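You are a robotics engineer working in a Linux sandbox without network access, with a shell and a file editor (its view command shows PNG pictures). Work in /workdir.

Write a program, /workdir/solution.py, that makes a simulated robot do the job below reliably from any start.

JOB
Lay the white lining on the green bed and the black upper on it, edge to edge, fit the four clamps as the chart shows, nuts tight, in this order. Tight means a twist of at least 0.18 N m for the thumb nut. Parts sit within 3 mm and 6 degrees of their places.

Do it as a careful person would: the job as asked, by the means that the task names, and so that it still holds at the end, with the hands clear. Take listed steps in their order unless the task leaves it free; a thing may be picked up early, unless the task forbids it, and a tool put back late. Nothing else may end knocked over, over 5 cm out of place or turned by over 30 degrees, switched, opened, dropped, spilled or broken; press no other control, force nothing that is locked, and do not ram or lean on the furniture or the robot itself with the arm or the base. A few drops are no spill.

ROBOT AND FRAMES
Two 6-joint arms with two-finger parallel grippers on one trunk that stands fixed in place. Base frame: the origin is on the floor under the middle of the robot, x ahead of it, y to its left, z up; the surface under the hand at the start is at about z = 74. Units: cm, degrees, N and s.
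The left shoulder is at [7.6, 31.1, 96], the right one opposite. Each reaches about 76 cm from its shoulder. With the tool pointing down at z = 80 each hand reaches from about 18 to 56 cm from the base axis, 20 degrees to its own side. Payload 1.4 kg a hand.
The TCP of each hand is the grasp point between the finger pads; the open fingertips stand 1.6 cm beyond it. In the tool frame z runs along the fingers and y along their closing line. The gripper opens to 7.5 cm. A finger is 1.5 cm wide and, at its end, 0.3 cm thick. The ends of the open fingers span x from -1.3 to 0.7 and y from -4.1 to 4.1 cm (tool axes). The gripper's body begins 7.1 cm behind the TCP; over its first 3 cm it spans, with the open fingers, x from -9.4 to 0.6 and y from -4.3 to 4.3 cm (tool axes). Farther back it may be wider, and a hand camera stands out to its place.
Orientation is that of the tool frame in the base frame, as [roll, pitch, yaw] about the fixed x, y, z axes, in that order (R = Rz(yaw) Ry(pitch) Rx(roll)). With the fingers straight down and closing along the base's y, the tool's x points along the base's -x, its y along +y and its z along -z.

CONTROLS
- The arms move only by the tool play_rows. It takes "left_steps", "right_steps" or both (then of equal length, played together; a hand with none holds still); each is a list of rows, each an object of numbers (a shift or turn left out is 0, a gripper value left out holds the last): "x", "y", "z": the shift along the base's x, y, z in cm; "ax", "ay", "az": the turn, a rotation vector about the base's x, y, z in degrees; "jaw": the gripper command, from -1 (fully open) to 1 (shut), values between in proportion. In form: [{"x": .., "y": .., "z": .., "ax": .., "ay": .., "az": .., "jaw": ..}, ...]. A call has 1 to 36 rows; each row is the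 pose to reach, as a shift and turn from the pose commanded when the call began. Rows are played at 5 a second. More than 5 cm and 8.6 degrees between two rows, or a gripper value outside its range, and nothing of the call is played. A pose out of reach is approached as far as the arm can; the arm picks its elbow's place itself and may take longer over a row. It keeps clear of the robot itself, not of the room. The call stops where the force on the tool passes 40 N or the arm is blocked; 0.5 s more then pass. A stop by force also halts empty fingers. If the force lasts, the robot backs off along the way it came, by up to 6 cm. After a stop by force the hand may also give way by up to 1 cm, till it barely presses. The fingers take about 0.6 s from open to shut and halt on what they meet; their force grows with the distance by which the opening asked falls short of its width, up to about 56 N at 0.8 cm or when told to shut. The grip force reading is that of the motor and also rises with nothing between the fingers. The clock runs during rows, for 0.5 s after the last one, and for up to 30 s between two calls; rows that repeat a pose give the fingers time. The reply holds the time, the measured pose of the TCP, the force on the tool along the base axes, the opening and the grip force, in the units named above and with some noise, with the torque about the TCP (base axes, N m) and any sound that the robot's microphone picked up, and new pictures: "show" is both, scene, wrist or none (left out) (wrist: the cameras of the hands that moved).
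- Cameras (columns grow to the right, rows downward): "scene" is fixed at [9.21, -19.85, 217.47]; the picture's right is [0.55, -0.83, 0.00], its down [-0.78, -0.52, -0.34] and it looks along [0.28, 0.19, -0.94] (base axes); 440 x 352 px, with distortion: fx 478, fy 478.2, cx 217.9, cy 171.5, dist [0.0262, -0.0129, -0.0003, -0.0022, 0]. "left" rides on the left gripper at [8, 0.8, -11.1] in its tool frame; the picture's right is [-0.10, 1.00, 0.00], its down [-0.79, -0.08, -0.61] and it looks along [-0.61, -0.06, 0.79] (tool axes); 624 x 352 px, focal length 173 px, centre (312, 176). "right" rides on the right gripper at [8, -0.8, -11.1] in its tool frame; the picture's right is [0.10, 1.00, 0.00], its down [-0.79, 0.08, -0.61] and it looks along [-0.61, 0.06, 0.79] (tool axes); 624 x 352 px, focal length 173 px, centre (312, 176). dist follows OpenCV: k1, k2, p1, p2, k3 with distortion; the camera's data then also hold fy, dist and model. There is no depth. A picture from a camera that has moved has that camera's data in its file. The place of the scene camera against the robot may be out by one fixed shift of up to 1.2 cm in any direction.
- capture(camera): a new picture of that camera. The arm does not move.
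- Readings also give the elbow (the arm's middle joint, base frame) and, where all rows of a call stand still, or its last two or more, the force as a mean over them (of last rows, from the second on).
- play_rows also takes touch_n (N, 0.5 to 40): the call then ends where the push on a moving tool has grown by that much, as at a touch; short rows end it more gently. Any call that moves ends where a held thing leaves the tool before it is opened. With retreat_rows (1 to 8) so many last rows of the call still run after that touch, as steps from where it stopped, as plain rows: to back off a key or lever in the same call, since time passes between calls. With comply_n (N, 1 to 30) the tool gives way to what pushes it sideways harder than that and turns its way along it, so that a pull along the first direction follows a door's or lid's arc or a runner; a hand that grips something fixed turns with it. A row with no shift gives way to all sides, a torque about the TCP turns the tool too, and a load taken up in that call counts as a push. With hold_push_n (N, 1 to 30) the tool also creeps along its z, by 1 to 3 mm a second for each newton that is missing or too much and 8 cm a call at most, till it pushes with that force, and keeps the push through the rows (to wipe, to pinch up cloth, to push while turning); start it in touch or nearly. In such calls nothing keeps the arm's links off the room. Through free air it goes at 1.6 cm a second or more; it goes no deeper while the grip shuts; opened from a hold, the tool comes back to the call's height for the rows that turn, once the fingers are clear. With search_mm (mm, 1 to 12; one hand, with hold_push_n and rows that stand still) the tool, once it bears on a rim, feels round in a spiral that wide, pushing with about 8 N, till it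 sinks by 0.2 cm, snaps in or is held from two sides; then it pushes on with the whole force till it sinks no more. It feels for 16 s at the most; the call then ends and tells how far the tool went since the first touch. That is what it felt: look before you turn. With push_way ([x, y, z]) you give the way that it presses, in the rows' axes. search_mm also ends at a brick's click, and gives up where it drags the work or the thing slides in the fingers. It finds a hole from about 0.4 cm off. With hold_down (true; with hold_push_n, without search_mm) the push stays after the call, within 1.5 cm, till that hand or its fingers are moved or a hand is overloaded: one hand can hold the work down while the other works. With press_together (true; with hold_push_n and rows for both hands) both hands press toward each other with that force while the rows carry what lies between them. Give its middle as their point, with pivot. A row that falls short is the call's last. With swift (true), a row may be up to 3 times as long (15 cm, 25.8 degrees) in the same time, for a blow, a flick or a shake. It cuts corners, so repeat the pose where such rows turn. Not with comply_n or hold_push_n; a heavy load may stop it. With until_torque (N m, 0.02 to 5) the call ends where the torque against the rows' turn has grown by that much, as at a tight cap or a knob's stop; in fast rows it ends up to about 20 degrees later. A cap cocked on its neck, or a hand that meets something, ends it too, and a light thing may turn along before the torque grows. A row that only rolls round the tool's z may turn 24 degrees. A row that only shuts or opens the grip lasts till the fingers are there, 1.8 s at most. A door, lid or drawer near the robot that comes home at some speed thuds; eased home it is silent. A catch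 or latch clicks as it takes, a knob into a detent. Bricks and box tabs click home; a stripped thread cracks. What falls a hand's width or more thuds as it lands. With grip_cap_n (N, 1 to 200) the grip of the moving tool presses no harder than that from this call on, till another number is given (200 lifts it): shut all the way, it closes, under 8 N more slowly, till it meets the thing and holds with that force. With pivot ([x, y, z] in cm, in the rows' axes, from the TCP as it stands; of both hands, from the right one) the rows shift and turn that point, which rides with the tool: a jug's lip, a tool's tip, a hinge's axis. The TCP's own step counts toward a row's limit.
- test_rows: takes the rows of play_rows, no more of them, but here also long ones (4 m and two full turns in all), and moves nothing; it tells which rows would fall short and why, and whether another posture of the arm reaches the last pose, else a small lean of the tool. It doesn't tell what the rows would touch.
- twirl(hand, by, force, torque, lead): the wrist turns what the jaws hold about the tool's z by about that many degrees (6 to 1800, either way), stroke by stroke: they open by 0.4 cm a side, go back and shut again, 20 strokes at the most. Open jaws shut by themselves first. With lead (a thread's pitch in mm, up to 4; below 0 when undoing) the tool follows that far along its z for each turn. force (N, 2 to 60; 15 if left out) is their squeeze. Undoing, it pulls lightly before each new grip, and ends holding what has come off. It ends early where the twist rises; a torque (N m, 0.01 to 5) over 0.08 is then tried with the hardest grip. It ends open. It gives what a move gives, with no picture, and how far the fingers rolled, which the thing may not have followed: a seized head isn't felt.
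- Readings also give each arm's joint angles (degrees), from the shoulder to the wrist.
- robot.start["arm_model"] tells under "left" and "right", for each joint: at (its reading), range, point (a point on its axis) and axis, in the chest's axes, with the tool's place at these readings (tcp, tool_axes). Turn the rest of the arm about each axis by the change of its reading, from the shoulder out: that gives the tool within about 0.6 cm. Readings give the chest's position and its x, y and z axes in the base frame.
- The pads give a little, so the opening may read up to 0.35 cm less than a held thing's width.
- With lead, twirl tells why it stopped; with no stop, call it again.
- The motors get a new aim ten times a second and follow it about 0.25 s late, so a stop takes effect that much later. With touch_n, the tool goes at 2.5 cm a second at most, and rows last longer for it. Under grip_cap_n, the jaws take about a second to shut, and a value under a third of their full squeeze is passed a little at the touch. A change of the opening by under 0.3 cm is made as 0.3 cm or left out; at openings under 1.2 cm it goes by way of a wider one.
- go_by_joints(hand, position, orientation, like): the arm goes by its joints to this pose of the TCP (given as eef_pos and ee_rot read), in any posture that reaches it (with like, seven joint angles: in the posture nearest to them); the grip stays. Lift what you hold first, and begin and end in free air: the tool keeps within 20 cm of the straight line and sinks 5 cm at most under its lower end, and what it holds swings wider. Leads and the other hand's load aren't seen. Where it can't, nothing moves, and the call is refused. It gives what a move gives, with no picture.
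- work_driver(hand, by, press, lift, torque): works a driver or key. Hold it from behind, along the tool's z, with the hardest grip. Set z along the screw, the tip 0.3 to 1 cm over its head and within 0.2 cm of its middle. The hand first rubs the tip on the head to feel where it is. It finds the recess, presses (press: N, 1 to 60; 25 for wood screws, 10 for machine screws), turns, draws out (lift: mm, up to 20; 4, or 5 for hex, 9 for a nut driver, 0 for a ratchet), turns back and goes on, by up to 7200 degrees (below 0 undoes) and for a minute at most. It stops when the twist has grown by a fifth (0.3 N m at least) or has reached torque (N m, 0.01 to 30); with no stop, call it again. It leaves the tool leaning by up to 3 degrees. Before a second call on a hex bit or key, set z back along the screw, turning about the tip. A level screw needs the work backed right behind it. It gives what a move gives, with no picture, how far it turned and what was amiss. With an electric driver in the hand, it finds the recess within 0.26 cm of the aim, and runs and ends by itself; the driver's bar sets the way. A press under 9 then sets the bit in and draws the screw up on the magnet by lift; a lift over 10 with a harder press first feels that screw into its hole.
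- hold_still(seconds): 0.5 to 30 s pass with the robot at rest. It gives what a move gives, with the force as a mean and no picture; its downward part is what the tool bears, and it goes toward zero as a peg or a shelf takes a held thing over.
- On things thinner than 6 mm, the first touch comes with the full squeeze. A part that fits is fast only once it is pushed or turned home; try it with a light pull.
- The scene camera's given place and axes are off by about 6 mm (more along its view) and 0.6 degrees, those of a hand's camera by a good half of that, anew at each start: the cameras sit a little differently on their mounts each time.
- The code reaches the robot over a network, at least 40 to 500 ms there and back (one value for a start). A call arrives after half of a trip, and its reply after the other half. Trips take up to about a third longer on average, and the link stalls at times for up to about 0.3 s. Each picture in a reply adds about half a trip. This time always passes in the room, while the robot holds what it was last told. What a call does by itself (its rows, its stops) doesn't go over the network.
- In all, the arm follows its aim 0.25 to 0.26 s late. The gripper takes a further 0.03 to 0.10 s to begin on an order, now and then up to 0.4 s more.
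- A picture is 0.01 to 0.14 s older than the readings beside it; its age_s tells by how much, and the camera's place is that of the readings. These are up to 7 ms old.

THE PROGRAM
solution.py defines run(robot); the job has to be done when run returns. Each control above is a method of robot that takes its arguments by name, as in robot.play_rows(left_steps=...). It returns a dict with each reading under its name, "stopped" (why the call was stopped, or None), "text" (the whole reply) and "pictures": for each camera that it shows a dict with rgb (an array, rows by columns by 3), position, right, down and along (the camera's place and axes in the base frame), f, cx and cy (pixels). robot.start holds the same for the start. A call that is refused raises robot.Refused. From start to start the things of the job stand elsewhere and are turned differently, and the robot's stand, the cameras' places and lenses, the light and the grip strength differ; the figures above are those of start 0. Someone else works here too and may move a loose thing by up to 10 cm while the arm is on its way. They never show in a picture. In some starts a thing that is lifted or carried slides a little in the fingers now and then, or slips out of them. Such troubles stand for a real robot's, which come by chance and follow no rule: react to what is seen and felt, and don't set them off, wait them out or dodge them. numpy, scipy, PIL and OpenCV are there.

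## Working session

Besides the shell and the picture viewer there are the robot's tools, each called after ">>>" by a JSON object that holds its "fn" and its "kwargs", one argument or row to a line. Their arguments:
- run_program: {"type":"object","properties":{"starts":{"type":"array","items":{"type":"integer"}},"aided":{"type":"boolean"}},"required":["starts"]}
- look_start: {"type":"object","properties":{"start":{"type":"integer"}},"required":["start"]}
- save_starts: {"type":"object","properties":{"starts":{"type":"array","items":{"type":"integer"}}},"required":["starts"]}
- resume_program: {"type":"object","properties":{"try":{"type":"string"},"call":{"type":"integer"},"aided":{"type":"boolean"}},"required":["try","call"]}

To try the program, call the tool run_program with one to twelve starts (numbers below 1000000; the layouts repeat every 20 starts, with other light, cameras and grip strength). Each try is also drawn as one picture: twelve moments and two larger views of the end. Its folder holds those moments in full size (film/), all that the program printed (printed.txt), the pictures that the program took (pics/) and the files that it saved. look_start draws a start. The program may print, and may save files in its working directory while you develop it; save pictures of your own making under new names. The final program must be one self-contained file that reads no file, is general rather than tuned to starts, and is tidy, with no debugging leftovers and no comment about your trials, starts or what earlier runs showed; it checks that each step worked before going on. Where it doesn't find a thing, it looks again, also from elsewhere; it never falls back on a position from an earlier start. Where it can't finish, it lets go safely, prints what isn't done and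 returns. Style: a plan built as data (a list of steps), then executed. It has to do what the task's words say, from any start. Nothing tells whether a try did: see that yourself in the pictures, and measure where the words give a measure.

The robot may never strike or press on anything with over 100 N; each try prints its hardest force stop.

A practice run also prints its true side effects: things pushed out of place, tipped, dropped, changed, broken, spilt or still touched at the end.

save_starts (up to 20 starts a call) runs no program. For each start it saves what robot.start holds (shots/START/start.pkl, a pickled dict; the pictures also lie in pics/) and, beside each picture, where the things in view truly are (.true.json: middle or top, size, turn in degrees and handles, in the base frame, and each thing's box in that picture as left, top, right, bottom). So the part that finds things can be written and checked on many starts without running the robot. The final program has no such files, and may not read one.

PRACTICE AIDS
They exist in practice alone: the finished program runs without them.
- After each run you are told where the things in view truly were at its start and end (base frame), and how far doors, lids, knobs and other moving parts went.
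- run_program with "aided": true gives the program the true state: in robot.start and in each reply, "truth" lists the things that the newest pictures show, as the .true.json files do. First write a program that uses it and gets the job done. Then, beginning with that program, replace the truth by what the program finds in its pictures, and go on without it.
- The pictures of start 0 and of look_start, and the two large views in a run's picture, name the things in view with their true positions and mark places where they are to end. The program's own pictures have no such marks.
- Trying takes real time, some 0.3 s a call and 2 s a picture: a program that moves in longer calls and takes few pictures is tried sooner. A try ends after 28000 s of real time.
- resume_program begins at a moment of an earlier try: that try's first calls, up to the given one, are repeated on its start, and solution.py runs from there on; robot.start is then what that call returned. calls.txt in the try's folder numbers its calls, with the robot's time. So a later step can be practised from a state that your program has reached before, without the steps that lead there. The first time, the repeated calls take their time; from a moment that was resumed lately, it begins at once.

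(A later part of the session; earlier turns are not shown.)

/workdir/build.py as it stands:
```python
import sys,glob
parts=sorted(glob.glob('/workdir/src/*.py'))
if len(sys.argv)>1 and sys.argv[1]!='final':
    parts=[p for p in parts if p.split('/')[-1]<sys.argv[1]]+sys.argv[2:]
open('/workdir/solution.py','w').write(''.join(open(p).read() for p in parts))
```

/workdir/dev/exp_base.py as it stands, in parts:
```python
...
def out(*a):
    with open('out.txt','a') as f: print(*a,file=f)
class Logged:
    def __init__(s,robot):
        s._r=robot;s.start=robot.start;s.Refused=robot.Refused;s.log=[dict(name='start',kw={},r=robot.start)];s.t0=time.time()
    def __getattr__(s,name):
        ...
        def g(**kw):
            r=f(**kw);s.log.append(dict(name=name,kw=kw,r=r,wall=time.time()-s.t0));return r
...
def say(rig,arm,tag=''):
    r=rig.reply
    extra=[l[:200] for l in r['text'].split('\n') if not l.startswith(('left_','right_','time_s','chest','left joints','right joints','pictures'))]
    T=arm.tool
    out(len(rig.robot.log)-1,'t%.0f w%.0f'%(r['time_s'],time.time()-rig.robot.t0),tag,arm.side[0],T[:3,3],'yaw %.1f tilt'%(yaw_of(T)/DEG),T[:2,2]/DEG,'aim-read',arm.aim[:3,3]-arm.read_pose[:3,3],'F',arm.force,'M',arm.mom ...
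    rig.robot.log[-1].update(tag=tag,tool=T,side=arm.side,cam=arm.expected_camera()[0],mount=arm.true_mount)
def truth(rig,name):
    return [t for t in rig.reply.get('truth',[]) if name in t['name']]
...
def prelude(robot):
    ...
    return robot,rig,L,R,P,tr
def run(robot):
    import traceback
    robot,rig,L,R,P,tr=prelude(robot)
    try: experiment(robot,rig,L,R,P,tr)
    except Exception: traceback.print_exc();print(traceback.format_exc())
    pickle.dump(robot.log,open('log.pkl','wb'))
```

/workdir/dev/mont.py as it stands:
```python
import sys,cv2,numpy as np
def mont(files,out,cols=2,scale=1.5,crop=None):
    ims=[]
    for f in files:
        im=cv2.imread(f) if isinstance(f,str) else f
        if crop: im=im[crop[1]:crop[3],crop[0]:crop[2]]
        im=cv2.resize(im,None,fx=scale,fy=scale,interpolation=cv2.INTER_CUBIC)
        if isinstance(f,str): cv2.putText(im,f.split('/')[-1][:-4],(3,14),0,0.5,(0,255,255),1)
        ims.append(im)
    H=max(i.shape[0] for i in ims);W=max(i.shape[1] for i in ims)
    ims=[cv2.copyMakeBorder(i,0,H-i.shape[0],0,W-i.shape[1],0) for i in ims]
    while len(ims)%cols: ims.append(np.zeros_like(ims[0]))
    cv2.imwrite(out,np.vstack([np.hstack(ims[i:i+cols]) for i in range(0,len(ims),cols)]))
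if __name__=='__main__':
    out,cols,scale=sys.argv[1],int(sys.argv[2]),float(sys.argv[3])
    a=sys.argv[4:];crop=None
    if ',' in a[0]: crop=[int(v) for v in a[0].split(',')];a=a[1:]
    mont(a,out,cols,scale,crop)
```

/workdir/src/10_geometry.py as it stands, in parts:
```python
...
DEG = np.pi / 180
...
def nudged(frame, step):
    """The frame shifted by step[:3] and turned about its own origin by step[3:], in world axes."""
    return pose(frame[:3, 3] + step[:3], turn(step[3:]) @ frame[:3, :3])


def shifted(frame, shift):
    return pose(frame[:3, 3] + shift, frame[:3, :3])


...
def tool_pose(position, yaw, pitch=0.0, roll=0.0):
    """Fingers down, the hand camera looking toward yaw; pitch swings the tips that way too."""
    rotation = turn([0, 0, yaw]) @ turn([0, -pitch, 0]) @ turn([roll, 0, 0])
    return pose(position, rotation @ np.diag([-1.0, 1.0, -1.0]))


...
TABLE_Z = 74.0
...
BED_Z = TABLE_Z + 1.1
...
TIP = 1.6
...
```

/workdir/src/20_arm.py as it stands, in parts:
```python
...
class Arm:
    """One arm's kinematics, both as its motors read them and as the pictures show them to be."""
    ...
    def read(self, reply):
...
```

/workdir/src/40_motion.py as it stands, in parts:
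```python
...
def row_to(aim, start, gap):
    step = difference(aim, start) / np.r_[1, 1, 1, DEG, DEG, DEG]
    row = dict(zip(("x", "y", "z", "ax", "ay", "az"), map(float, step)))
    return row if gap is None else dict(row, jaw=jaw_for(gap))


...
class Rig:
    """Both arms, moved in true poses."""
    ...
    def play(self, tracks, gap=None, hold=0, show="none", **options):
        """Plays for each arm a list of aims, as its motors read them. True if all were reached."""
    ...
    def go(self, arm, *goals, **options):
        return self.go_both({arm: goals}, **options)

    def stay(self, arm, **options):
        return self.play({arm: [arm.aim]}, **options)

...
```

View /workdir/v/a.png

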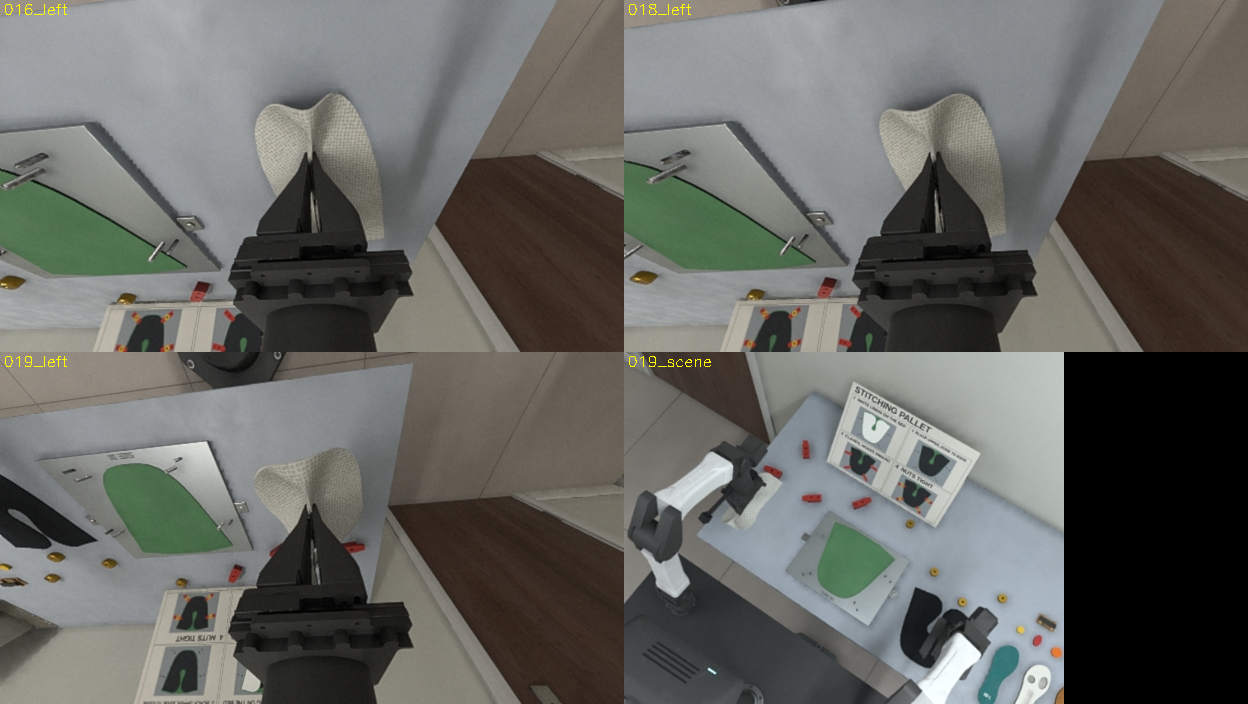

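```bash
cd /workdir && cat > dev/e2.py <<'E'

def cloth_exp(robot,rig,a,name,tr,P,yaw,gap,push,z0):
    c=np.array(tr[name]['centre']);g=np.array([c[0]-1-4.5,c[1],0.])
    def at(dx,dy,z,tilt=0): return nudged(tool_pose(g+[dx,dy,TABLE_Z+TIP+z],yaw),np.r_[0,0,0,0,-tilt*DEG,0])
    def T(): out('     ',[(t['centre'],t['own_corners'],t['top_z'],t['lies_open']) for t in truth(rig,'junior')])
    rig.go(a,at(0,0,3),at(0,0,0.6),gap=gap);say(rig,a,'above')
    rig.stay(a,hold=7,hold_push_n=push);say(rig,a,'push')
    rig.stay(a,hold=2,hold_push_n=push,gap=0,show='wrist');say(rig,a,'pinch');T()
    rig.go(a,at(0,0,3),at(0,0,14,15),hold=3,show='both');say(rig,a,'lift');T()
    g[:2]=P[:2]+[-4.5,0]
    rig.go(a,at(2,0,14,15),hold=3,show='both');say(rig,a,'over');T()
    rig.go(a,at(1,0,6,5),hold=1,stride=2,show='both');say(rig,a,'down6');T()
    rig.go(a,at(0,0,z0+0.4),hold=1,stride=1.5,show='wrist');say(rig,a,'down');T()
    rig.stay(a,hold=2,gap=gap);say(rig,a,'open')
    rig.go(a,at(0,0,5),at(3,0,11),show='both');say(rig,a,'look');T()
    rig.go(a,tool_pose([30,a.sign*36,90],0))
def experiment(robot,rig,L,R,P,tr):
    cloth_exp(robot,rig,L,'junior lining',tr,P,-90*DEG,5,7,1.1);cloth_exp(robot,rig,R,'junior upper',tr,P,90*DEG,5,7,1.3)
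E
python3 build.py 50 dev/exp_base.py dev/e2.py && python3 -c "import solution"; sed -i 's/except Exception: traceback.print_exc();print(traceback.format_exc())/except Exception: print(traceback.format_exc()[-500:])/' dev/exp_base.py; python3 build.py 50 dev/exp_base.py dev/e2.py
```

```text
(no output)
```

>>> {"fn": "run_program", "kwargs": {
  "starts": [0],
  "aided": true
}}

```text
start 0: the program ran to its end; ended at 76 s after 29 calls; force stops 0; side effects: none; picture: runs/007_start0/film.png
truly, at the start (base frame, cm): junior lining middle [40.2, 31.0, 74.1], its own corners [[48.5, 20.1, 74.1], [48.5, 41.9, 74.1], [30.4, 35.8, 74.1], [30.4, 26.2, 74.1]], 100% lying open; junior upper middle [40.2, -32.0, 74.2], its own corners [[48.5, -42.9, 74.2], [48.5, -21.1, 74.2], [30.4, -27.2, 74.2], [30.4, -36.8, 74.2]], 100% lying open; finger clamp middle [55.5, 37.9, 74.8], turned -83.0 degrees; finger clamp middle [68.3, 33.4, 74.8], turned -142.0 degrees; finger clamp middle [62.4, 7.2, 74.8], turned 144.0 degrees; finger clamp middle [54.7, 21.6, 74.8], turned -54.0 degrees; thumb nut middle [55.5, -23.7, 74.7], turned -59.0 degrees; thumb nut middle [59.7, -44.7, 74.7], turned -146.0 degrees; thumb nut middle [64.9, -9.4, 74.7], turned -104.0 degrees; thumb nut middle [52.1, -35.3, 74.7], turned 144.0 degrees
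truly, at the end (base frame, cm): junior lining middle [42.6, 4.1, 75.9], its own corners [[39.9, -9.0, 75.2], [40.1, 11.4, 74.9], [42.7, 13.0, 75.5], [35.8, 6.8, 75.2]], 65% lying open; junior upper middle [39.9, 0.1, 77.0], its own corners [[47.5, -12.1, 75.2], [40.1, 11.1, 75.6], [32.6, 6.0, 75.8], [31.2, -2.8, 75.0]], 88% lying open; finger clamp middle [55.5, 37.9, 74.8], turned -83.0 degrees; finger clamp middle [68.3, 33.4, 74.8], turned -142.0 degrees; finger clamp middle [62.4, 7.2, 74.8], turned 144.0 degrees; finger clamp middle [54.7, 21.6, 74.8], turned -54.0 degrees; thumb nut middle [55.5, -23.7, 74.7], turned -59.0 degrees; thumb nut middle [59.7, -44.7, 74.7], turned -146.0 degrees; thumb nut middle [64.9, -9.4, 74.7], turned -104.0 degrees; thumb nut middle [52.1, -35.3, 74.7], turned 144.0 degrees; left insole middle [39.4, -53.6, 75.2], turned -90.0 degrees; left midsole middle [39.4, -63.4, 74.7], turned -90.0 degrees; side pad middle [54.5, -53.5, 74.4], turned -90.0 degrees; ball pad middle [54.5, -59.0, 74.4], turned -90.0 degrees; heel cushion middle [54.5, -65.0, 74.4], turned -90.0 degrees; shank middle [60.7, -59.0, 75.2], turned 0.0 degrees
```

```bash
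cd /workdir && D=$(ls -d runs/* | tail -1); tail -n +15 $D/out.txt | cut -c1-330; ls $D/pics/*.png | xargs -n1 basename | tr '\n' ' '
```

```text
10 t29 w42 above l [34.73 31.06 76.25] yaw -89.5 tilt [-0.45 -0.12] aim-read [-0.28 -0.01 -0.39] F [-2.4  0.5  3.3] M [-0.01  0.02  0.04] gap 4.99 0.0 
11 t31 w48 push l [34.93 31.06 75.93] yaw -90.0 tilt [-0.02  0.56] aim-read [0. 0. 0.] F [-1.41  0.68  9.61] M [-0.04 -0.03 -0.08] gap 4.99 0.2 
12 t33 w56 pinch l [35.12 31.28 75.93] yaw -90.1 tilt [0.5  1.25] aim-read [0. 0. 0.] F [-1.03 -0.05 11.07] M [-0.11  0.12  0.01] gap 0.94 55.0 
      [([39.4, 31.1, 74.5], [[46.5, 20.2, 74.1], [47.7, 41.2, 74.1], [32.7, 35.8, 74.1], [32.1, 27.3, 74.1]], 77.2, 0.93), ([40.2, -32.0, 74.2], [[48.5, -42.9, 74.2], [48.5, -21.1, 74.2], [30.4, -27.2, 74.2], [30.4, -36.8, 74.2]], 74.3, 1.0)]
13 t36 w65 lift l [34.17 30.62 88.25] yaw -89.9 tilt [13.79 -1.32] aim-read [ 1.23 -0.04  1.52] F [ 2.91  1.08 -1.69] M [-0.01 -0.04 -0.02] gap 0.94 54.6 
      [([35.3, 30.4, 82.5], [[34.4, 19.1, 76.1], [38.4, 40.8, 75.1], [33.0, 35.3, 84.4], [31.3, 27.4, 84.5]], 88.1, 0.3), ([40.2, -32.0, 74.2], [[48.5, -42.9, 74.2], [48.5, -21.1, 74.2], [30.4, -27.2, 74.2], [30.4, -36.8, 74.2]], 74.3, 1.0)]
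14 t39 w77 over l [38.96 -0.27 88.45] yaw -90.0 tilt [12.47 -0.21] aim-read [ 0.01  0.26 -0.23] F [-5.22  7.73 -1.5 ] M [-0.06  0.   -0.02] gap 0.94 54.5 
      [([39.4, 0.2, 83.0], [[37.8, -10.7, 76.1], [40.7, 11.2, 76.3], [37.5, 4.9, 85.0], [35.8, -3.1, 84.9]], 88.7, 0.28), ([40.2, -32.0, 74.2], [[48.5, -42.9, 74.2], [48.5, -21.1, 74.2], [30.4, -27.2, 74.2], [30.4, -36.8, 74.2]], 74.3, 1.0)]
15 t41 w83 down6 l [39.14 -0.85 81.69] yaw -89.8 tilt [ 5.43 -0.61] aim-read [ 0.26  0.09 -0.4 ] F [-4.7  3.1  0.5] M [0.07 0.01 0.09] gap 0.94 54.4 
      [([40.7, -0.7, 78.1], [[37.3, -10.8, 75.1], [42.4, 10.5, 75.2], [37.7, 4.4, 78.5], [35.7, -3.9, 78.4]], 82.2, 0.51), ([40.2, -32.0, 74.2], [[48.5, -42.9, 74.2], [48.5, -21.1, 74.2], [30.4, -27.2, 74.2], [30.4, -36.8, 74.2]], 74.3, 1.0)]
16 t42 w90 down l [38.24 -0.82 77.33] yaw -90.0 tilt [ 0.41 -0.59] aim-read [ 0.26  0.18 -0.5 ] F [-5.3  4.5  2.1] M [ 0.03 -0.09  0.06] gap 0.91 53.6 
      [([40.1, -0.7, 76.2], [[37.5, -10.9, 75.2], [42.8, 10.4, 75.2], [37.6, 4.6, 75.2], [34.4, -3.5, 75.5]], 78.7, 0.55), ([40.2, -32.0, 74.2], [[48.5, -42.9, 74.2], [48.5, -21.1, 74.2], [30.4, -27.2, 74.2], [30.4, -36.8, 74.2]], 74.3, 1.0)]
17 t44 w95 open l [38.25 -0.82 77.28] yaw -90.0 tilt [ 0.42 -0.6 ] aim-read [ 0.25  0.18 -0.45] F [-3.35  2.88  1.46] M [ 0.09 -0.02  0.02] gap 5.02 0.0 
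18 t45 w100 look l [41.11 -0.63 86.45] yaw -90.1 tilt [-0.08 -0.06] aim-read [ 0.13  0.36 -0.16] F [-8.2  7.1 -1.2] M [-0.04 -0.08  0.04] gap 5.04 0.0 
      [([40.3, -0.4, 76.4], [[37.4, -10.9, 75.1], [41.4, 10.6, 75.2], [34.8, 5.2, 75.2], [33.2, -4.0, 75.3]], 78.5, 0.71), ([40.2, -32.0, 74.2], [[48.5, -42.9, 74.2], [48.5, -21.1, 74.2], [30.4, -27.2, 74.2], [30.4, -36.8, 74.2]], 74.3, 1.0)]
20 t52 w109 above r [ 34.55 -32.1   76.31] yaw 90.0 tilt [-0.22  0.42] aim-read [-0.2   0.24 -0.47] F [ 0.2 -0.5  2.6] M [-0.04  0.06 -0.03] gap 4.99 0.0 
21 t54 w115 push r [ 34.57 -32.03  75.92] yaw 90.1 tilt [-0.29  0.31] aim-read [0. 0. 0.] F [-2.16 -0.51  9.38] M [0.15 0.02 0.04] gap 4.99 0.1 
22 t60 w136 pinch r [ 34.9  -32.13  75.89] yaw 90.2 tilt [ 0.3 -0.5] aim-read [0. 0. 0.] F [-3.55 -0.31 11.74] M [ 0.15 -0.1   0.03] gap 0.38 21.1 
      [([40.3, -0.4, 76.4], [[37.4, -10.9, 75.1], [41.4, 10.6, 75.2], [34.8, 5.2, 75.2], [33.2, -4.0, 75.3]], 78.5, 0.71), ([39.6, -32.0, 74.4], [[47.6, -42.6, 74.2], [47.4, -21.3, 74.2], [31.4, -28.3, 74.2], [31.1, -35.7, 74.2]], 76.2, 0.99)]
23 t62 w146 lift r [ 34.   -31.42  88.32] yaw 90.8 tilt [13.29  1.24] aim-read [ 1.12 -0.14  1.47] F [ 0.67 -1.35 -3.3 ] M [ 0.02 -0.01  0.04] gap 0.38 19.5 
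      [([40.3, -0.4, 76.4], [[37.4, -10.9, 75.1], [41.4, 10.6, 75.2], [34.8, 5.2, 75.2], [33.2, -4.0, 75.3]], 78.5, 0.71), ([35.8, -31.1, 82.1], [[38.3, -41.4, 74.2], [36.0, -19.8, 75.8], [32.0, -27.3, 84.2], [30.5, -34.2, 84.4]], 88.0, 0.47)]
24 t66 w163 over r [39.2  -0.55 88.65] yaw 90.3 tilt [13.15  0.63] aim-read [-0.09 -0.32 -0.31] F [-4.97 -7.16 -1.53] M [0.07 0.01 0.04] gap 0.38 20.2 
      [([42.3, 4.2, 76.3], [[39.1, -8.8, 76.4], [40.1, 11.5, 75.0], [42.6, 13.1, 75.9], [35.8, 6.9, 75.2]], 78.9, 0.63), ([41.3, -0.7, 83.1], [[45.4, -12.5, 77.2], [40.4, 11.1, 76.9], [37.5, 3.4, 84.6], [36.4, -4.1, 84.6]], 88.4, 0.44)]
25 t67 w172 down6 r [39.36 -0.11 81.91] yaw 89.8 tilt [5.93 0.5 ] aim-read [ 0.14 -0.07 -0.51] F [-2.7 -3.1  1. ] M [-0.11 -0.04 -0.01] gap 0.38 20.0 
      [([42.3, 4.2, 76.0], [[39.1, -8.8, 76.4], [40.1, 11.5, 74.9], [42.6, 13.1, 75.3], [35.6, 7.0, 75.2]], 78.6, 0.65), ([42.6, -0.1, 78.9], [[49.5, -11.1, 76.5], [39.9, 11.3, 75.6], [37.5, 4.0, 78.0], [37.1, -4.0, 77.5]], 82.0, 0.59)]
26 t69 w181 down r [38.75 -0.13 77.8 ] yaw 89.9 tilt [1.41 0.59] aim-read [-0.19 -0.22 -0.75] F [-4.1 -4.6  1.4] M [-0.05 -0.07 -0.05] gap 0.38 20.5 
      [([42.1, 4.1, 75.8], [[39.4, -9.0, 75.4], [40.1, 11.5, 74.9], [42.4, 13.1, 75.4], [35.3, 7.0, 75.2]], 78.5, 0.68), ([41.7, -0.2, 77.2], [[48.8, -11.2, 77.2], [39.8, 11.3, 75.7], [36.4, 4.4, 75.4], [35.0, -3.7, 75.4]], 80.3, 0.65)]
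27 t71 w189 open r [38.78 -0.11 77.85] yaw 89.9 tilt [1.74 0.51] aim-read [-0.21 -0.22 -0.8 ] F [2.01 2.23 0.04] M [-0.04  0.02  0.03] gap 5.04 0.0 
28 t72 w197 look r [41.24 -0.13 86.89] yaw 90.0 tilt [0.65 1.  ] aim-read [-0.07 -0.42 -0.54] F [-6.5 -5.2  0.2] M [ 0.06 -0.12 -0.05] gap 5.04 0.1 
      [([42.6, 4.1, 75.9], [[39.9, -9.0, 75.2], [40.1, 11.4, 74.9], [42.7, 13.0, 75.5], [35.8, 6.8, 75.2]], 78.3, 0.65), ([39.9, 0.1, 77.0], [[47.5, -12.1, 75.2], [40.1, 11.1, 75.6], [32.6, 6.0, 75.8], [31.2, -2.8, 75.0]], 80.7, 0.88)]
000_left.png 000_right.png 000_scene.png 002_left.png 003_left.png 005_left.png 008_right.png 009_right.png 011_right.png 017_left.png 018_left.png 018_scene.png 019_left.png 019_scene.png 020_left.png 020_scene.png 021_left.png 023_left.png 023_scene.png 028_right.png 030_right.png 030_scene.png 031_right.png 031_scene.png 032_right.png 032_scene.png 033_right.png 035_right.png 035_scene.png 
```

```bash
cd /workdir/runs/007_start0/pics && python3 ../../../dev/mont.py /workdir/v/a.png 3 0.8 017_left.png 018_left.png 019_left.png 021_left.png 023_left.png 028_right.png 030_right.png 033_right.png 035_right.png
```

```text
(no output)
```

View /workdir/v/a.png

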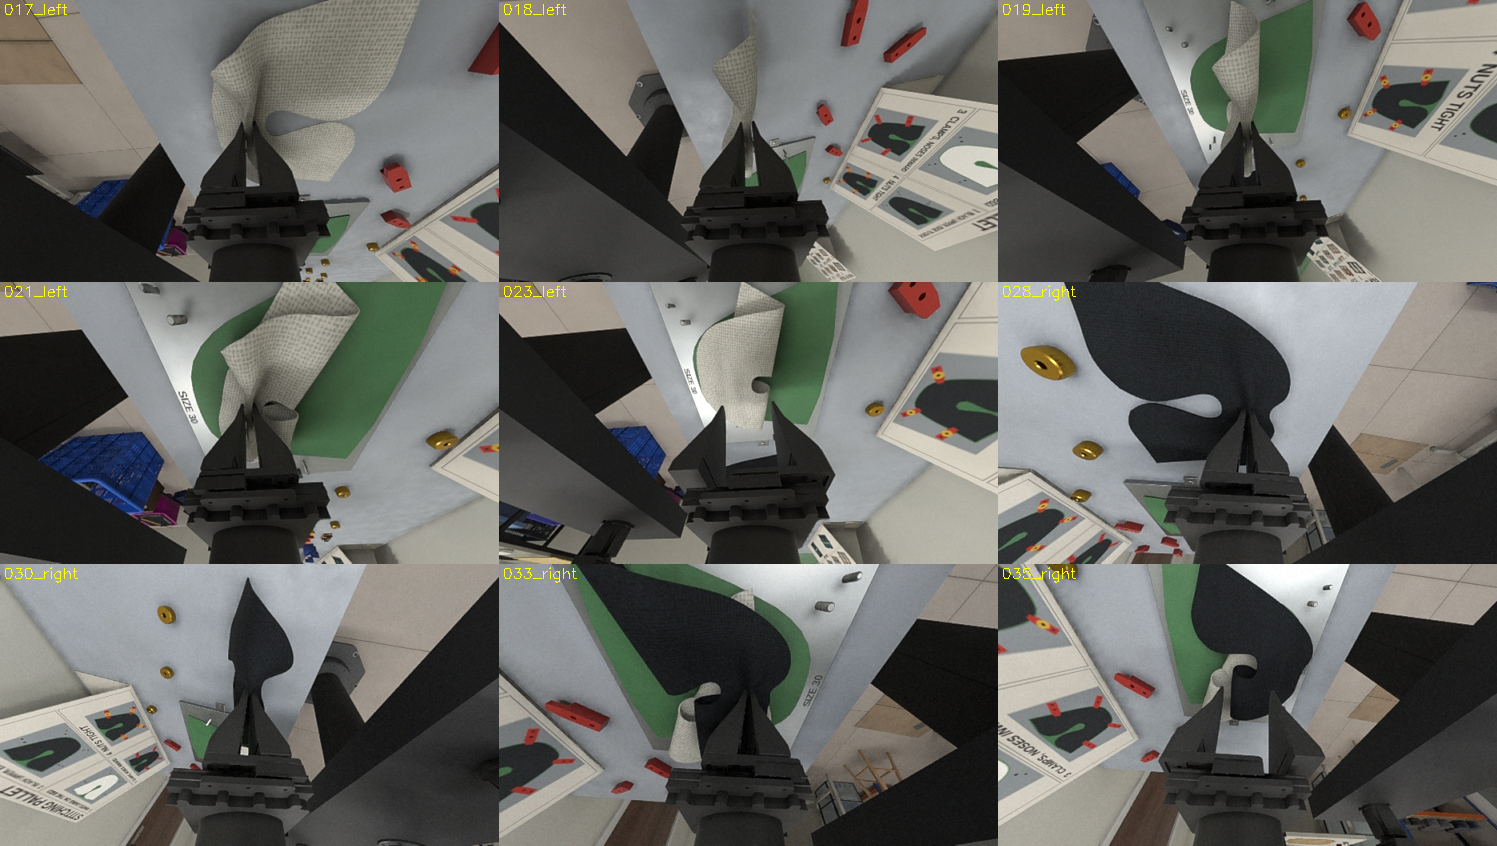

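```bash
cd /workdir && python3 - <<'E'
p='dev/exp_base.py'
s=open(p).read()
a=s.index('def run(robot)')
s=s[:a]+'''SN={}
def snap(rig,P,tr):
    import copy
    SN[len(rig.robot.log)-1+rig.robot.base]=copy.deepcopy(dict(arms={k:a.__dict__ for k,a in rig.arms.items()},P=P,tr=tr))
    out('SNAP',len(rig.robot.log)-1+rig.robot.base)
def run(robot):
    import traceback
    if robot.start['time_s']>1:
        tr_,call=open('/workdir/dev/resume.txt').read().split()
        st=pickle.load(open('/workdir/runs/%s/snaps.pkl'%tr_,'rb'))[int(call)]
        robot=Logged(robot);robot.base=int(call);rig=Rig.__new__(Rig);rig.robot=robot;rig.reply=robot.start;rig.arms={}
        for k,d in st['arms'].items():
            rig.arms[k]=Arm.__new__(Arm);rig.arms[k].__dict__.update(d)
        L,R,P,tr=rig.arms['left'],rig.arms['right'],st['P'],st['tr']
    else:
        robot,rig,L,R,P,tr=prelude(robot);snap(rig,P,tr)
    try: experiment(robot,rig,L,R,P,tr)
    except Exception: print(traceback.format_exc()[-500:])
    pickle.dump(robot.log,open('log.pkl','wb'));pickle.dump(SN,open('snaps.pkl','wb'))
'''
s=s.replace("s._r=robot;","s._r=robot;s.base=0;")
s=s.replace("out(len(rig.robot.log)-1,'t","out(len(rig.robot.log)-1+rig.robot.base,'t")
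s=s.replace("'aim-read',arm.aim[:3,3]-arm.read_pose[:3,3],","")
open(p,'w').write(s)
E
cat > dev/e2.py <<'E'

OWN=np.array([(9.3,-10.9),(9.3,10.9),(-8.8,4.8),(-8.8,-4.8)])
def T(rig,P):
    for t in truth(rig,'junior'):
        c=np.array(t['own_corners'])
        if abs(t['centre'][1]-P[1])<15: out('      ',t['name'][7:],(c[:,:2]-P[:2]-OWN).round(1).tolist(),c[:,2],t['top_z'],t['lies_open'])
def cloth_exp(robot,rig,a,name,tr,P,yaw,gap,push,z0,xp=-5.3):
    c=np.array(tr[name]['centre']);g=np.array([c[0]-1,c[1],TABLE_Z])
    def at(x,z,tilt=0): return nudged(tool_pose(g+[x,0,TIP+z],yaw),np.r_[0,0,0,0,-tilt*DEG,0])
    rig.go(a,at(xp,3),at(xp,0.6),gap=gap);say(rig,a,'above')
    rig.stay(a,hold=7,hold_push_n=push);say(rig,a,'push')
    rig.stay(a,hold=2,hold_push_n=push,gap=0,show='wrist');say(rig,a,'pinch');T(rig,c-[1,0,0])
    xf=xp+gap/2;H=10.5-xf
    rig.go(a,at(xp,2),at(xp+4,9,15),at(9,H+3.5,30),hold=1);say(rig,a,'lift')
    g[:]=[P[0],P[1],z0]
    rig.go(a,at(11.5,H+2.5,30),hold=3,show='both');say(rig,a,'over');T(rig,P);snap(rig,P,tr)
    rig.go(a,at(11,H-0.5,30),at(7,H-4,25),hold=1,stride=1.5,show='wrist');say(rig,a,'touch');T(rig,P)
    rig.go(a,at(xf+3,3,5),at(xf+1.5,0.6,0),at(xf,0.4),hold=1,stride=1.5,show='wrist');say(rig,a,'down');T(rig,P)
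    aims=[shifted(a.aim,[-k*gap/2/5,0,0]) for k in range(1,6)]
    rows=[row_to(x,a.aim,(k+1)*gap/5) for k,x in enumerate(aims)]
    a.aim=aims[-1];rig.read(robot.play_rows(**{a.side+'_steps':rows}));say(rig,a,'open')
    rig.go(a,at(xp,5),at(0,10),show='both');say(rig,a,'look');T(rig,P);snap(rig,P,tr)
    for dx,dy in((0,0.8),(0.8,0)):
        g[:2]=P[:2]
        rig.go(a,at(-4,2),at(-4,0.5),gap=5);rig.stay(a,hold=5,hold_push_n=3);say(rig,a,'press')
        rig.play({a:[shifted(a.aim,np.array([dx,dy,0])*k/4) for k in range(1,5)]},hold=1,hold_push_n=3);say(rig,a,'drag')
        rig.go(a,shifted(a.tool,[0,0,3]),at(0,10),show='wrist');T(rig,P)
    rig.go(a,tool_pose([30,a.sign*36,90],0));snap(rig,P,tr)
def experiment(robot,rig,L,R,P,tr):
    cloth_exp(robot,rig,L,'junior lining',tr,P,-90*DEG,4.5,6,BED_Z);cloth_exp(robot,rig,R,'junior upper',tr,P,90*DEG,4.5,6,BED_Z+0.2)
E
python3 build.py 50 dev/exp_base.py dev/e2.py && python3 -c "import solution"
```

```text
(no output)
```

>>> {"fn": "run_program", "kwargs": {
  "starts": [0],
  "aided": true
}}

```text
start 0: the program ran to its end; ended at 111 s after 45 calls; force stops 0; side effects: none; picture: runs/008_start0/film.png
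truly, at the start (base frame, cm): junior lining middle [40.2, 31.0, 74.1], its own corners [[48.5, 20.1, 74.1], [48.5, 41.9, 74.1], [30.4, 35.8, 74.1], [30.4, 26.2, 74.1]], 100% lying open; junior upper middle [40.2, -32.0, 74.2], its own corners [[48.5, -42.9, 74.2], [48.5, -21.1, 74.2], [30.4, -27.2, 74.2], [30.4, -36.8, 74.2]], 100% lying open; finger clamp middle [55.5, 37.9, 74.8], turned -83.0 degrees; finger clamp middle [68.3, 33.4, 74.8], turned -142.0 degrees; finger clamp middle [62.4, 7.2, 74.8], turned 144.0 degrees; finger clamp middle [54.7, 21.6, 74.8], turned -54.0 degrees; thumb nut middle [55.5, -23.7, 74.7], turned -59.0 degrees; thumb nut middle [59.7, -44.7, 74.7], turned -146.0 degrees; thumb nut middle [64.9, -9.4, 74.7], turned -104.0 degrees; thumb nut middle [52.1, -35.3, 74.7], turned 144.0 degrees
truly, at the end (base frame, cm): junior lining middle [39.5, -0.5, 75.2], its own corners [[47.1, -11.9, 75.2], [48.2, 10.0, 75.2], [30.0, 4.4, 74.8], [29.6, -4.6, 74.8]], 100% lying open; junior upper middle [44.0, -1.1, 75.5], its own corners [[51.9, -12.3, 75.3], [52.4, 9.8, 75.3], [34.3, 3.7, 75.7], [34.1, -5.4, 75.7]], 100% lying open; finger clamp middle [55.5, 37.9, 74.8], turned -83.0 degrees; finger clamp middle [68.3, 33.4, 74.8], turned -142.0 degrees; finger clamp middle [62.4, 7.2, 74.8], turned 144.0 degrees; finger clamp middle [54.7, 21.6, 74.8], turned -54.0 degrees; thumb nut middle [55.5, -23.7, 74.7], turned -59.0 degrees; thumb nut middle [59.7, -44.7, 74.7], turned -146.0 degrees; thumb nut middle [64.9, -9.4, 74.7], turned -104.0 degrees; thumb nut middle [52.1, -35.3, 74.7], turned 144.0 degrees; left insole middle [39.4, -53.6, 75.2], turned -90.0 degrees; left midsole middle [39.4, -63.4, 74.7], turned -90.0 degrees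; side pad middle [54.5, -53.5, 74.4], turned -90.0 degrees; ball pad middle [54.5, -59.0, 74.4], turned -90.0 degrees; heel cushion middle [54.5, -65.0, 74.4], turned -90.0 degrees; shank middle [60.7, -59.0, 75.2], turned 0.0 degrees
```

```bash
cd /workdir && D=$(ls -d runs/* | tail -1); tail -n +15 $D/out.txt | cut -c1-330; ls $D/pics/*.png | xargs -n1 basename | tr '\n' ' '
```

```text
SNAP 9
10 t29 w39 above l [34.02 31.   76.35] yaw -90.0 tilt [-0.36 -0.15] F [0.3 0.  2.7] M [0.01 0.06 0.07] gap 4.51 0.0 
11 t31 w44 push l [34.04 30.91 75.84] yaw -90.3 tilt [-0.25  0.02] F [-1.55  0.66  8.42] M [-0.05 -0.04 -0.02] gap 4.49 0.2 
12 t37 w66 pinch l [34.34 30.97 75.84] yaw -90.3 tilt [0.46 0.4 ] F [-1.47  0.18 11.03] M [-0.1   0.01 -0.02] gap 0.29 13.3 
       lining [[-1.0, 0.7], [-1.2, -0.1], [1.3, -0.5], [1.1, 1.1]] [74.1 74.1 74.7 74.2] 77.2 0.98
13 t40 w75 lift l [47.52 30.69 91.27] yaw -90.4 tilt [27.45 -1.08] F [-4.8  1.  -2.3] M [-0.04 -0.01  0.01] gap 0.29 12.8 
14 t43 w88 over l [54.51 -0.55 93.18] yaw -89.6 tilt [29.4  -0.43] F [-7.01  6.77 -1.47] M [-0.04  0.02 -0.06] gap 0.29 12.9 
       lining [[3.8, -0.4], [3.7, -3.5], [18.3, -1.5], [18.6, 1.7]] [80.1 77.4 88.9 88.9] 92.6 0.34
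SNAP 14
15 t45 w96 touch l [49.98 -0.36 85.72] yaw -90.1 tilt [24.17  0.69] F [ 6.7 -6.6 -0.6] M [ 0.07  0.03 -0.05] gap 0.29 14.0 
       lining [[3.2, -0.2], [3.8, -1.8], [14.2, -0.6], [14.2, 1.6]] [74.6 74.1 81.6 81.2] 85.2 0.57
16 t48 w109 down l [40.14 -0.49 77.13] yaw -90.0 tilt [0.96 0.06] F [ 6.9 -6.9 -0.8] M [ 0.06  0.   -0.06] gap 0.29 13.0 
       lining [[0.1, -0.3], [1.8, -1.1], [3.4, -0.2], [2.8, 1.5]] [75.2 75.2 75.2 75.4] 77.6 0.98
17 t50 w115 open l [37.76 -0.43 77.15] yaw -90.0 tilt [0.69 0.21] F [ 5.6 -4.8 -0.7] M [ 0.07  0.05 -0.03] gap 4.46 0.1 
18 t52 w119 look l [42.59 -0.56 86.92] yaw -90.2 tilt [ 0.13 -0.16] F [-7.9  6.  -1.3] M [ 0.01 -0.09  0.02] gap 4.46 0.1 
       lining [[-2.1, -0.9], [-0.2, -0.6], [-0.5, 0.3], [-1.1, 1.1]] [75.2 75.2 75.2 75.2] 75.9 1.0
SNAP 18
20 t55 w127 press l [38.75 -0.65 77.03] yaw -90.0 tilt [ 0.77 -0.19] F [-0.56  1.34  4.49] M [-0.02  0.24 -0.03] gap 4.97 0.0 
21 t57 w133 drag l [38.89 -0.43 77.01] yaw -89.8 tilt [ 1.36 -0.8 ] F [ 5.4 -5.1  7.6] M [0.06 0.28 0.05] gap 4.97 0.0 
       lining [[-2.3, -0.9], [-0.2, -0.6], [-0.5, 0.5], [-1.3, 1.3]] [75.2 75.2 75.2 75.2] 75.8 1.0
24 t62 w147 press l [38.75 -0.67 77.  ] yaw -90.3 tilt [ 0.36 -0.27] F [ 1.07 -0.62  5.19] M [ 0.02  0.13 -0.06] gap 4.97 0.0 
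25 t63 w152 drag l [38.93 -0.51 76.97] yaw -90.0 tilt [-0.31  0.45] F [-6.6  5.3  5.7] M [-0.09 -0.13  0.  ] gap 4.97 0.1 
       lining [[-2.1, -0.9], [-0.2, -0.6], [-0.4, 0.4], [-1.1, 1.1]] [75.2 75.2 75.2 75.2] 75.7 1.0
SNAP 27
28 t72 w167 above r [ 33.76 -31.97  76.24] yaw 89.5 tilt [-0.17  0.27] F [0.4 0.  3.2] M [ 0.    0.04 -0.08] gap 4.51 0.2 
29 t74 w173 push r [ 33.78 -31.89  75.88] yaw 89.9 tilt [-0.15  0.04] F [-1.58 -0.34  8.93] M [0.18 0.1  0.02] gap 4.51 0.2 
30 t80 w196 pinch r [ 34.24 -32.03  75.84] yaw 89.9 tilt [ 0.64 -0.37] F [-3.06  0.02 10.33] M [ 0.13  0.01 -0.03] gap 0.38 17.3 
       upper [[-1.2, 0.3], [-1.5, -0.1], [0.2, -1.4], [0.2, 1.1]] [74.2 74.2 74.2 74.2] 75.5 1.0
31 t82 w207 lift r [ 47.31 -31.73  91.29] yaw 90.9 tilt [27.02  0.63] F [-4.3 -0.4 -0.3] M [0.1  0.06 0.02] gap 0.36 16.0 
32 t86 w222 over r [54.44 -0.33 93.23] yaw 90.0 tilt [29.19  0.69] F [-8.32 -7.88 -2.43] M [0.06 0.   0.1 ] gap 0.36 16.2 
       lining [[-2.1, -0.9], [-0.2, -0.6], [-0.4, 0.4], [-1.1, 1.1]] [75.2 75.2 75.2 75.2] 75.7 1.0
       upper [[4.4, 1.0], [6.2, -0.4], [19.7, -1.3], [17.8, 2.3]] [78.7 79.7 88.4 89.1] 92.7 0.41
SNAP 32
33 t88 w231 touch r [49.84 -0.82 85.96] yaw 90.0 tilt [24.14 -1.17] F [5.8 5.3 0. ] M [-0.12 -0.01  0.03] gap 0.36 16.0 
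       lining [[-2.1, -0.9], [-0.2, -0.6], [-0.4, 0.4], [-1.1, 1.1]] [75.2 75.2 75.2 75.2] 75.7 1.0
       upper [[4.9, -1.4], [6.4, -1.0], [14.9, -1.8], [13.1, 1.5]] [74.3 74.3 81.1 82. ] 85.5 0.72
34 t91 w243 down r [40.18 -0.7  77.31] yaw 89.9 tilt [ 0.96 -0.21] F [ 5.3  5.5 -1.3] M [-0.12  0.02  0.03] gap 0.36 16.0 
       lining [[-3.7, -0.8], [-2.3, -0.6], [-2.4, 0.1], [-3.0, 0.8]] [75.2 75.2 74.9 75. ] 75.7 1.0
       upper [[0.7, -0.8], [1.5, -1.3], [2.8, -1.6], [2.4, 0.9]] [75.3 75.2 75.5 75.7] 76.9 1.0
35 t93 w249 open r [37.65 -0.77 77.31] yaw 89.9 tilt [ 0.35 -0.78] F [ 5.7  5.1 -0.9] M [-0.1   0.04  0.03] gap 4.54 0.1 
36 t94 w254 look r [42.87 -0.64 87.14] yaw 90.0 tilt [0.5  0.04] F [-6.6 -5.8 -1.5] M [ 0.04 -0.13 -0.02] gap 4.54 0.0 
       lining [[-4.9, -0.5], [-3.8, -0.4], [-3.9, 0.1], [-4.3, 0.7]] [75.2 75.2 74.8 74.8] 75.7 1.0
       upper [[-0.1, -0.9], [0.3, -0.6], [0.3, -0.6], [0.2, -0.2]] [75.3 75.3 75.7 75.7] 76.1 1.0
SNAP 36
38 t98 w261 press r [38.67 -0.25 77.06] yaw 90.0 tilt [0.38 0.4 ] F [ 0.1  -0.29  4.63] M [-0.08  0.12  0.03] gap 5.04 0.1 
39 t99 w267 drag r [38.66 -0.15 77.01] yaw 90.0 tilt [-0.03 -0.4 ] F [-4.2 -6.1  5.7] M [0.13 0.15 0.06] gap 5.04 0.3 
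       lining [[-4.9, -0.5], [-3.8, -0.4], [-3.9, 0.1], [-4.3, 0.7]] [75.2 75.2 74.8 74.8] 75.6 1.0
       upper [[-0.1, -0.9], [0.3, -0.6], [0.3, -0.6], [0.2, -0.2]] [75.3 75.3 75.7 75.7] 76.1 1.0
42 t104 w284 press r [38.46 -0.35 77.  ] yaw 90.2 tilt [-0.33  0.01] F [-0.54 -1.42  4.4 ] M [-0.01  0.19  0.06] gap 5.04 0.3 
43 t106 w290 drag r [38.69 -0.54 76.96] yaw 89.8 tilt [-0.84 -0.57] F [-4.9 -4.8  6.9] M [ 0.03  0.08 -0.06] gap 5.04 0.6 
       lining [[-4.9, -0.5], [-3.8, -0.4], [-3.9, 0.1], [-4.3, 0.7]] [75.2 75.2 74.8 74.8] 75.6 1.0
       upper [[-0.1, -0.9], [0.4, -0.6], [0.4, -0.6], [0.2, -0.1]] [75.3 75.3 75.7 75.7] 76.1 1.0
SNAP 45
000_left.png 000_right.png 000_scene.png 002_left.png 003_left.png 005_left.png 008_right.png 009_right.png 011_right.png 017_left.png 020_left.png 020_scene.png 021_left.png 022_left.png 025_left.png 025_scene.png 030_left.png 035_left.png 041_right.png 044_right.png 044_scene.png 045_right.png 046_right.png 049_right.png 049_scene.png 054_right.png 059_right.png 
```

```bash
cd /workdir/runs/008_start0/pics && python3 ../../../dev/mont.py /workdir/v/a.png 3 0.8 020_left.png 021_left.png 022_left.png 025_left.png 044_right.png 045_right.png 046_right.png 049_right.png 049_scene.png
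```

```text
(no output)
```

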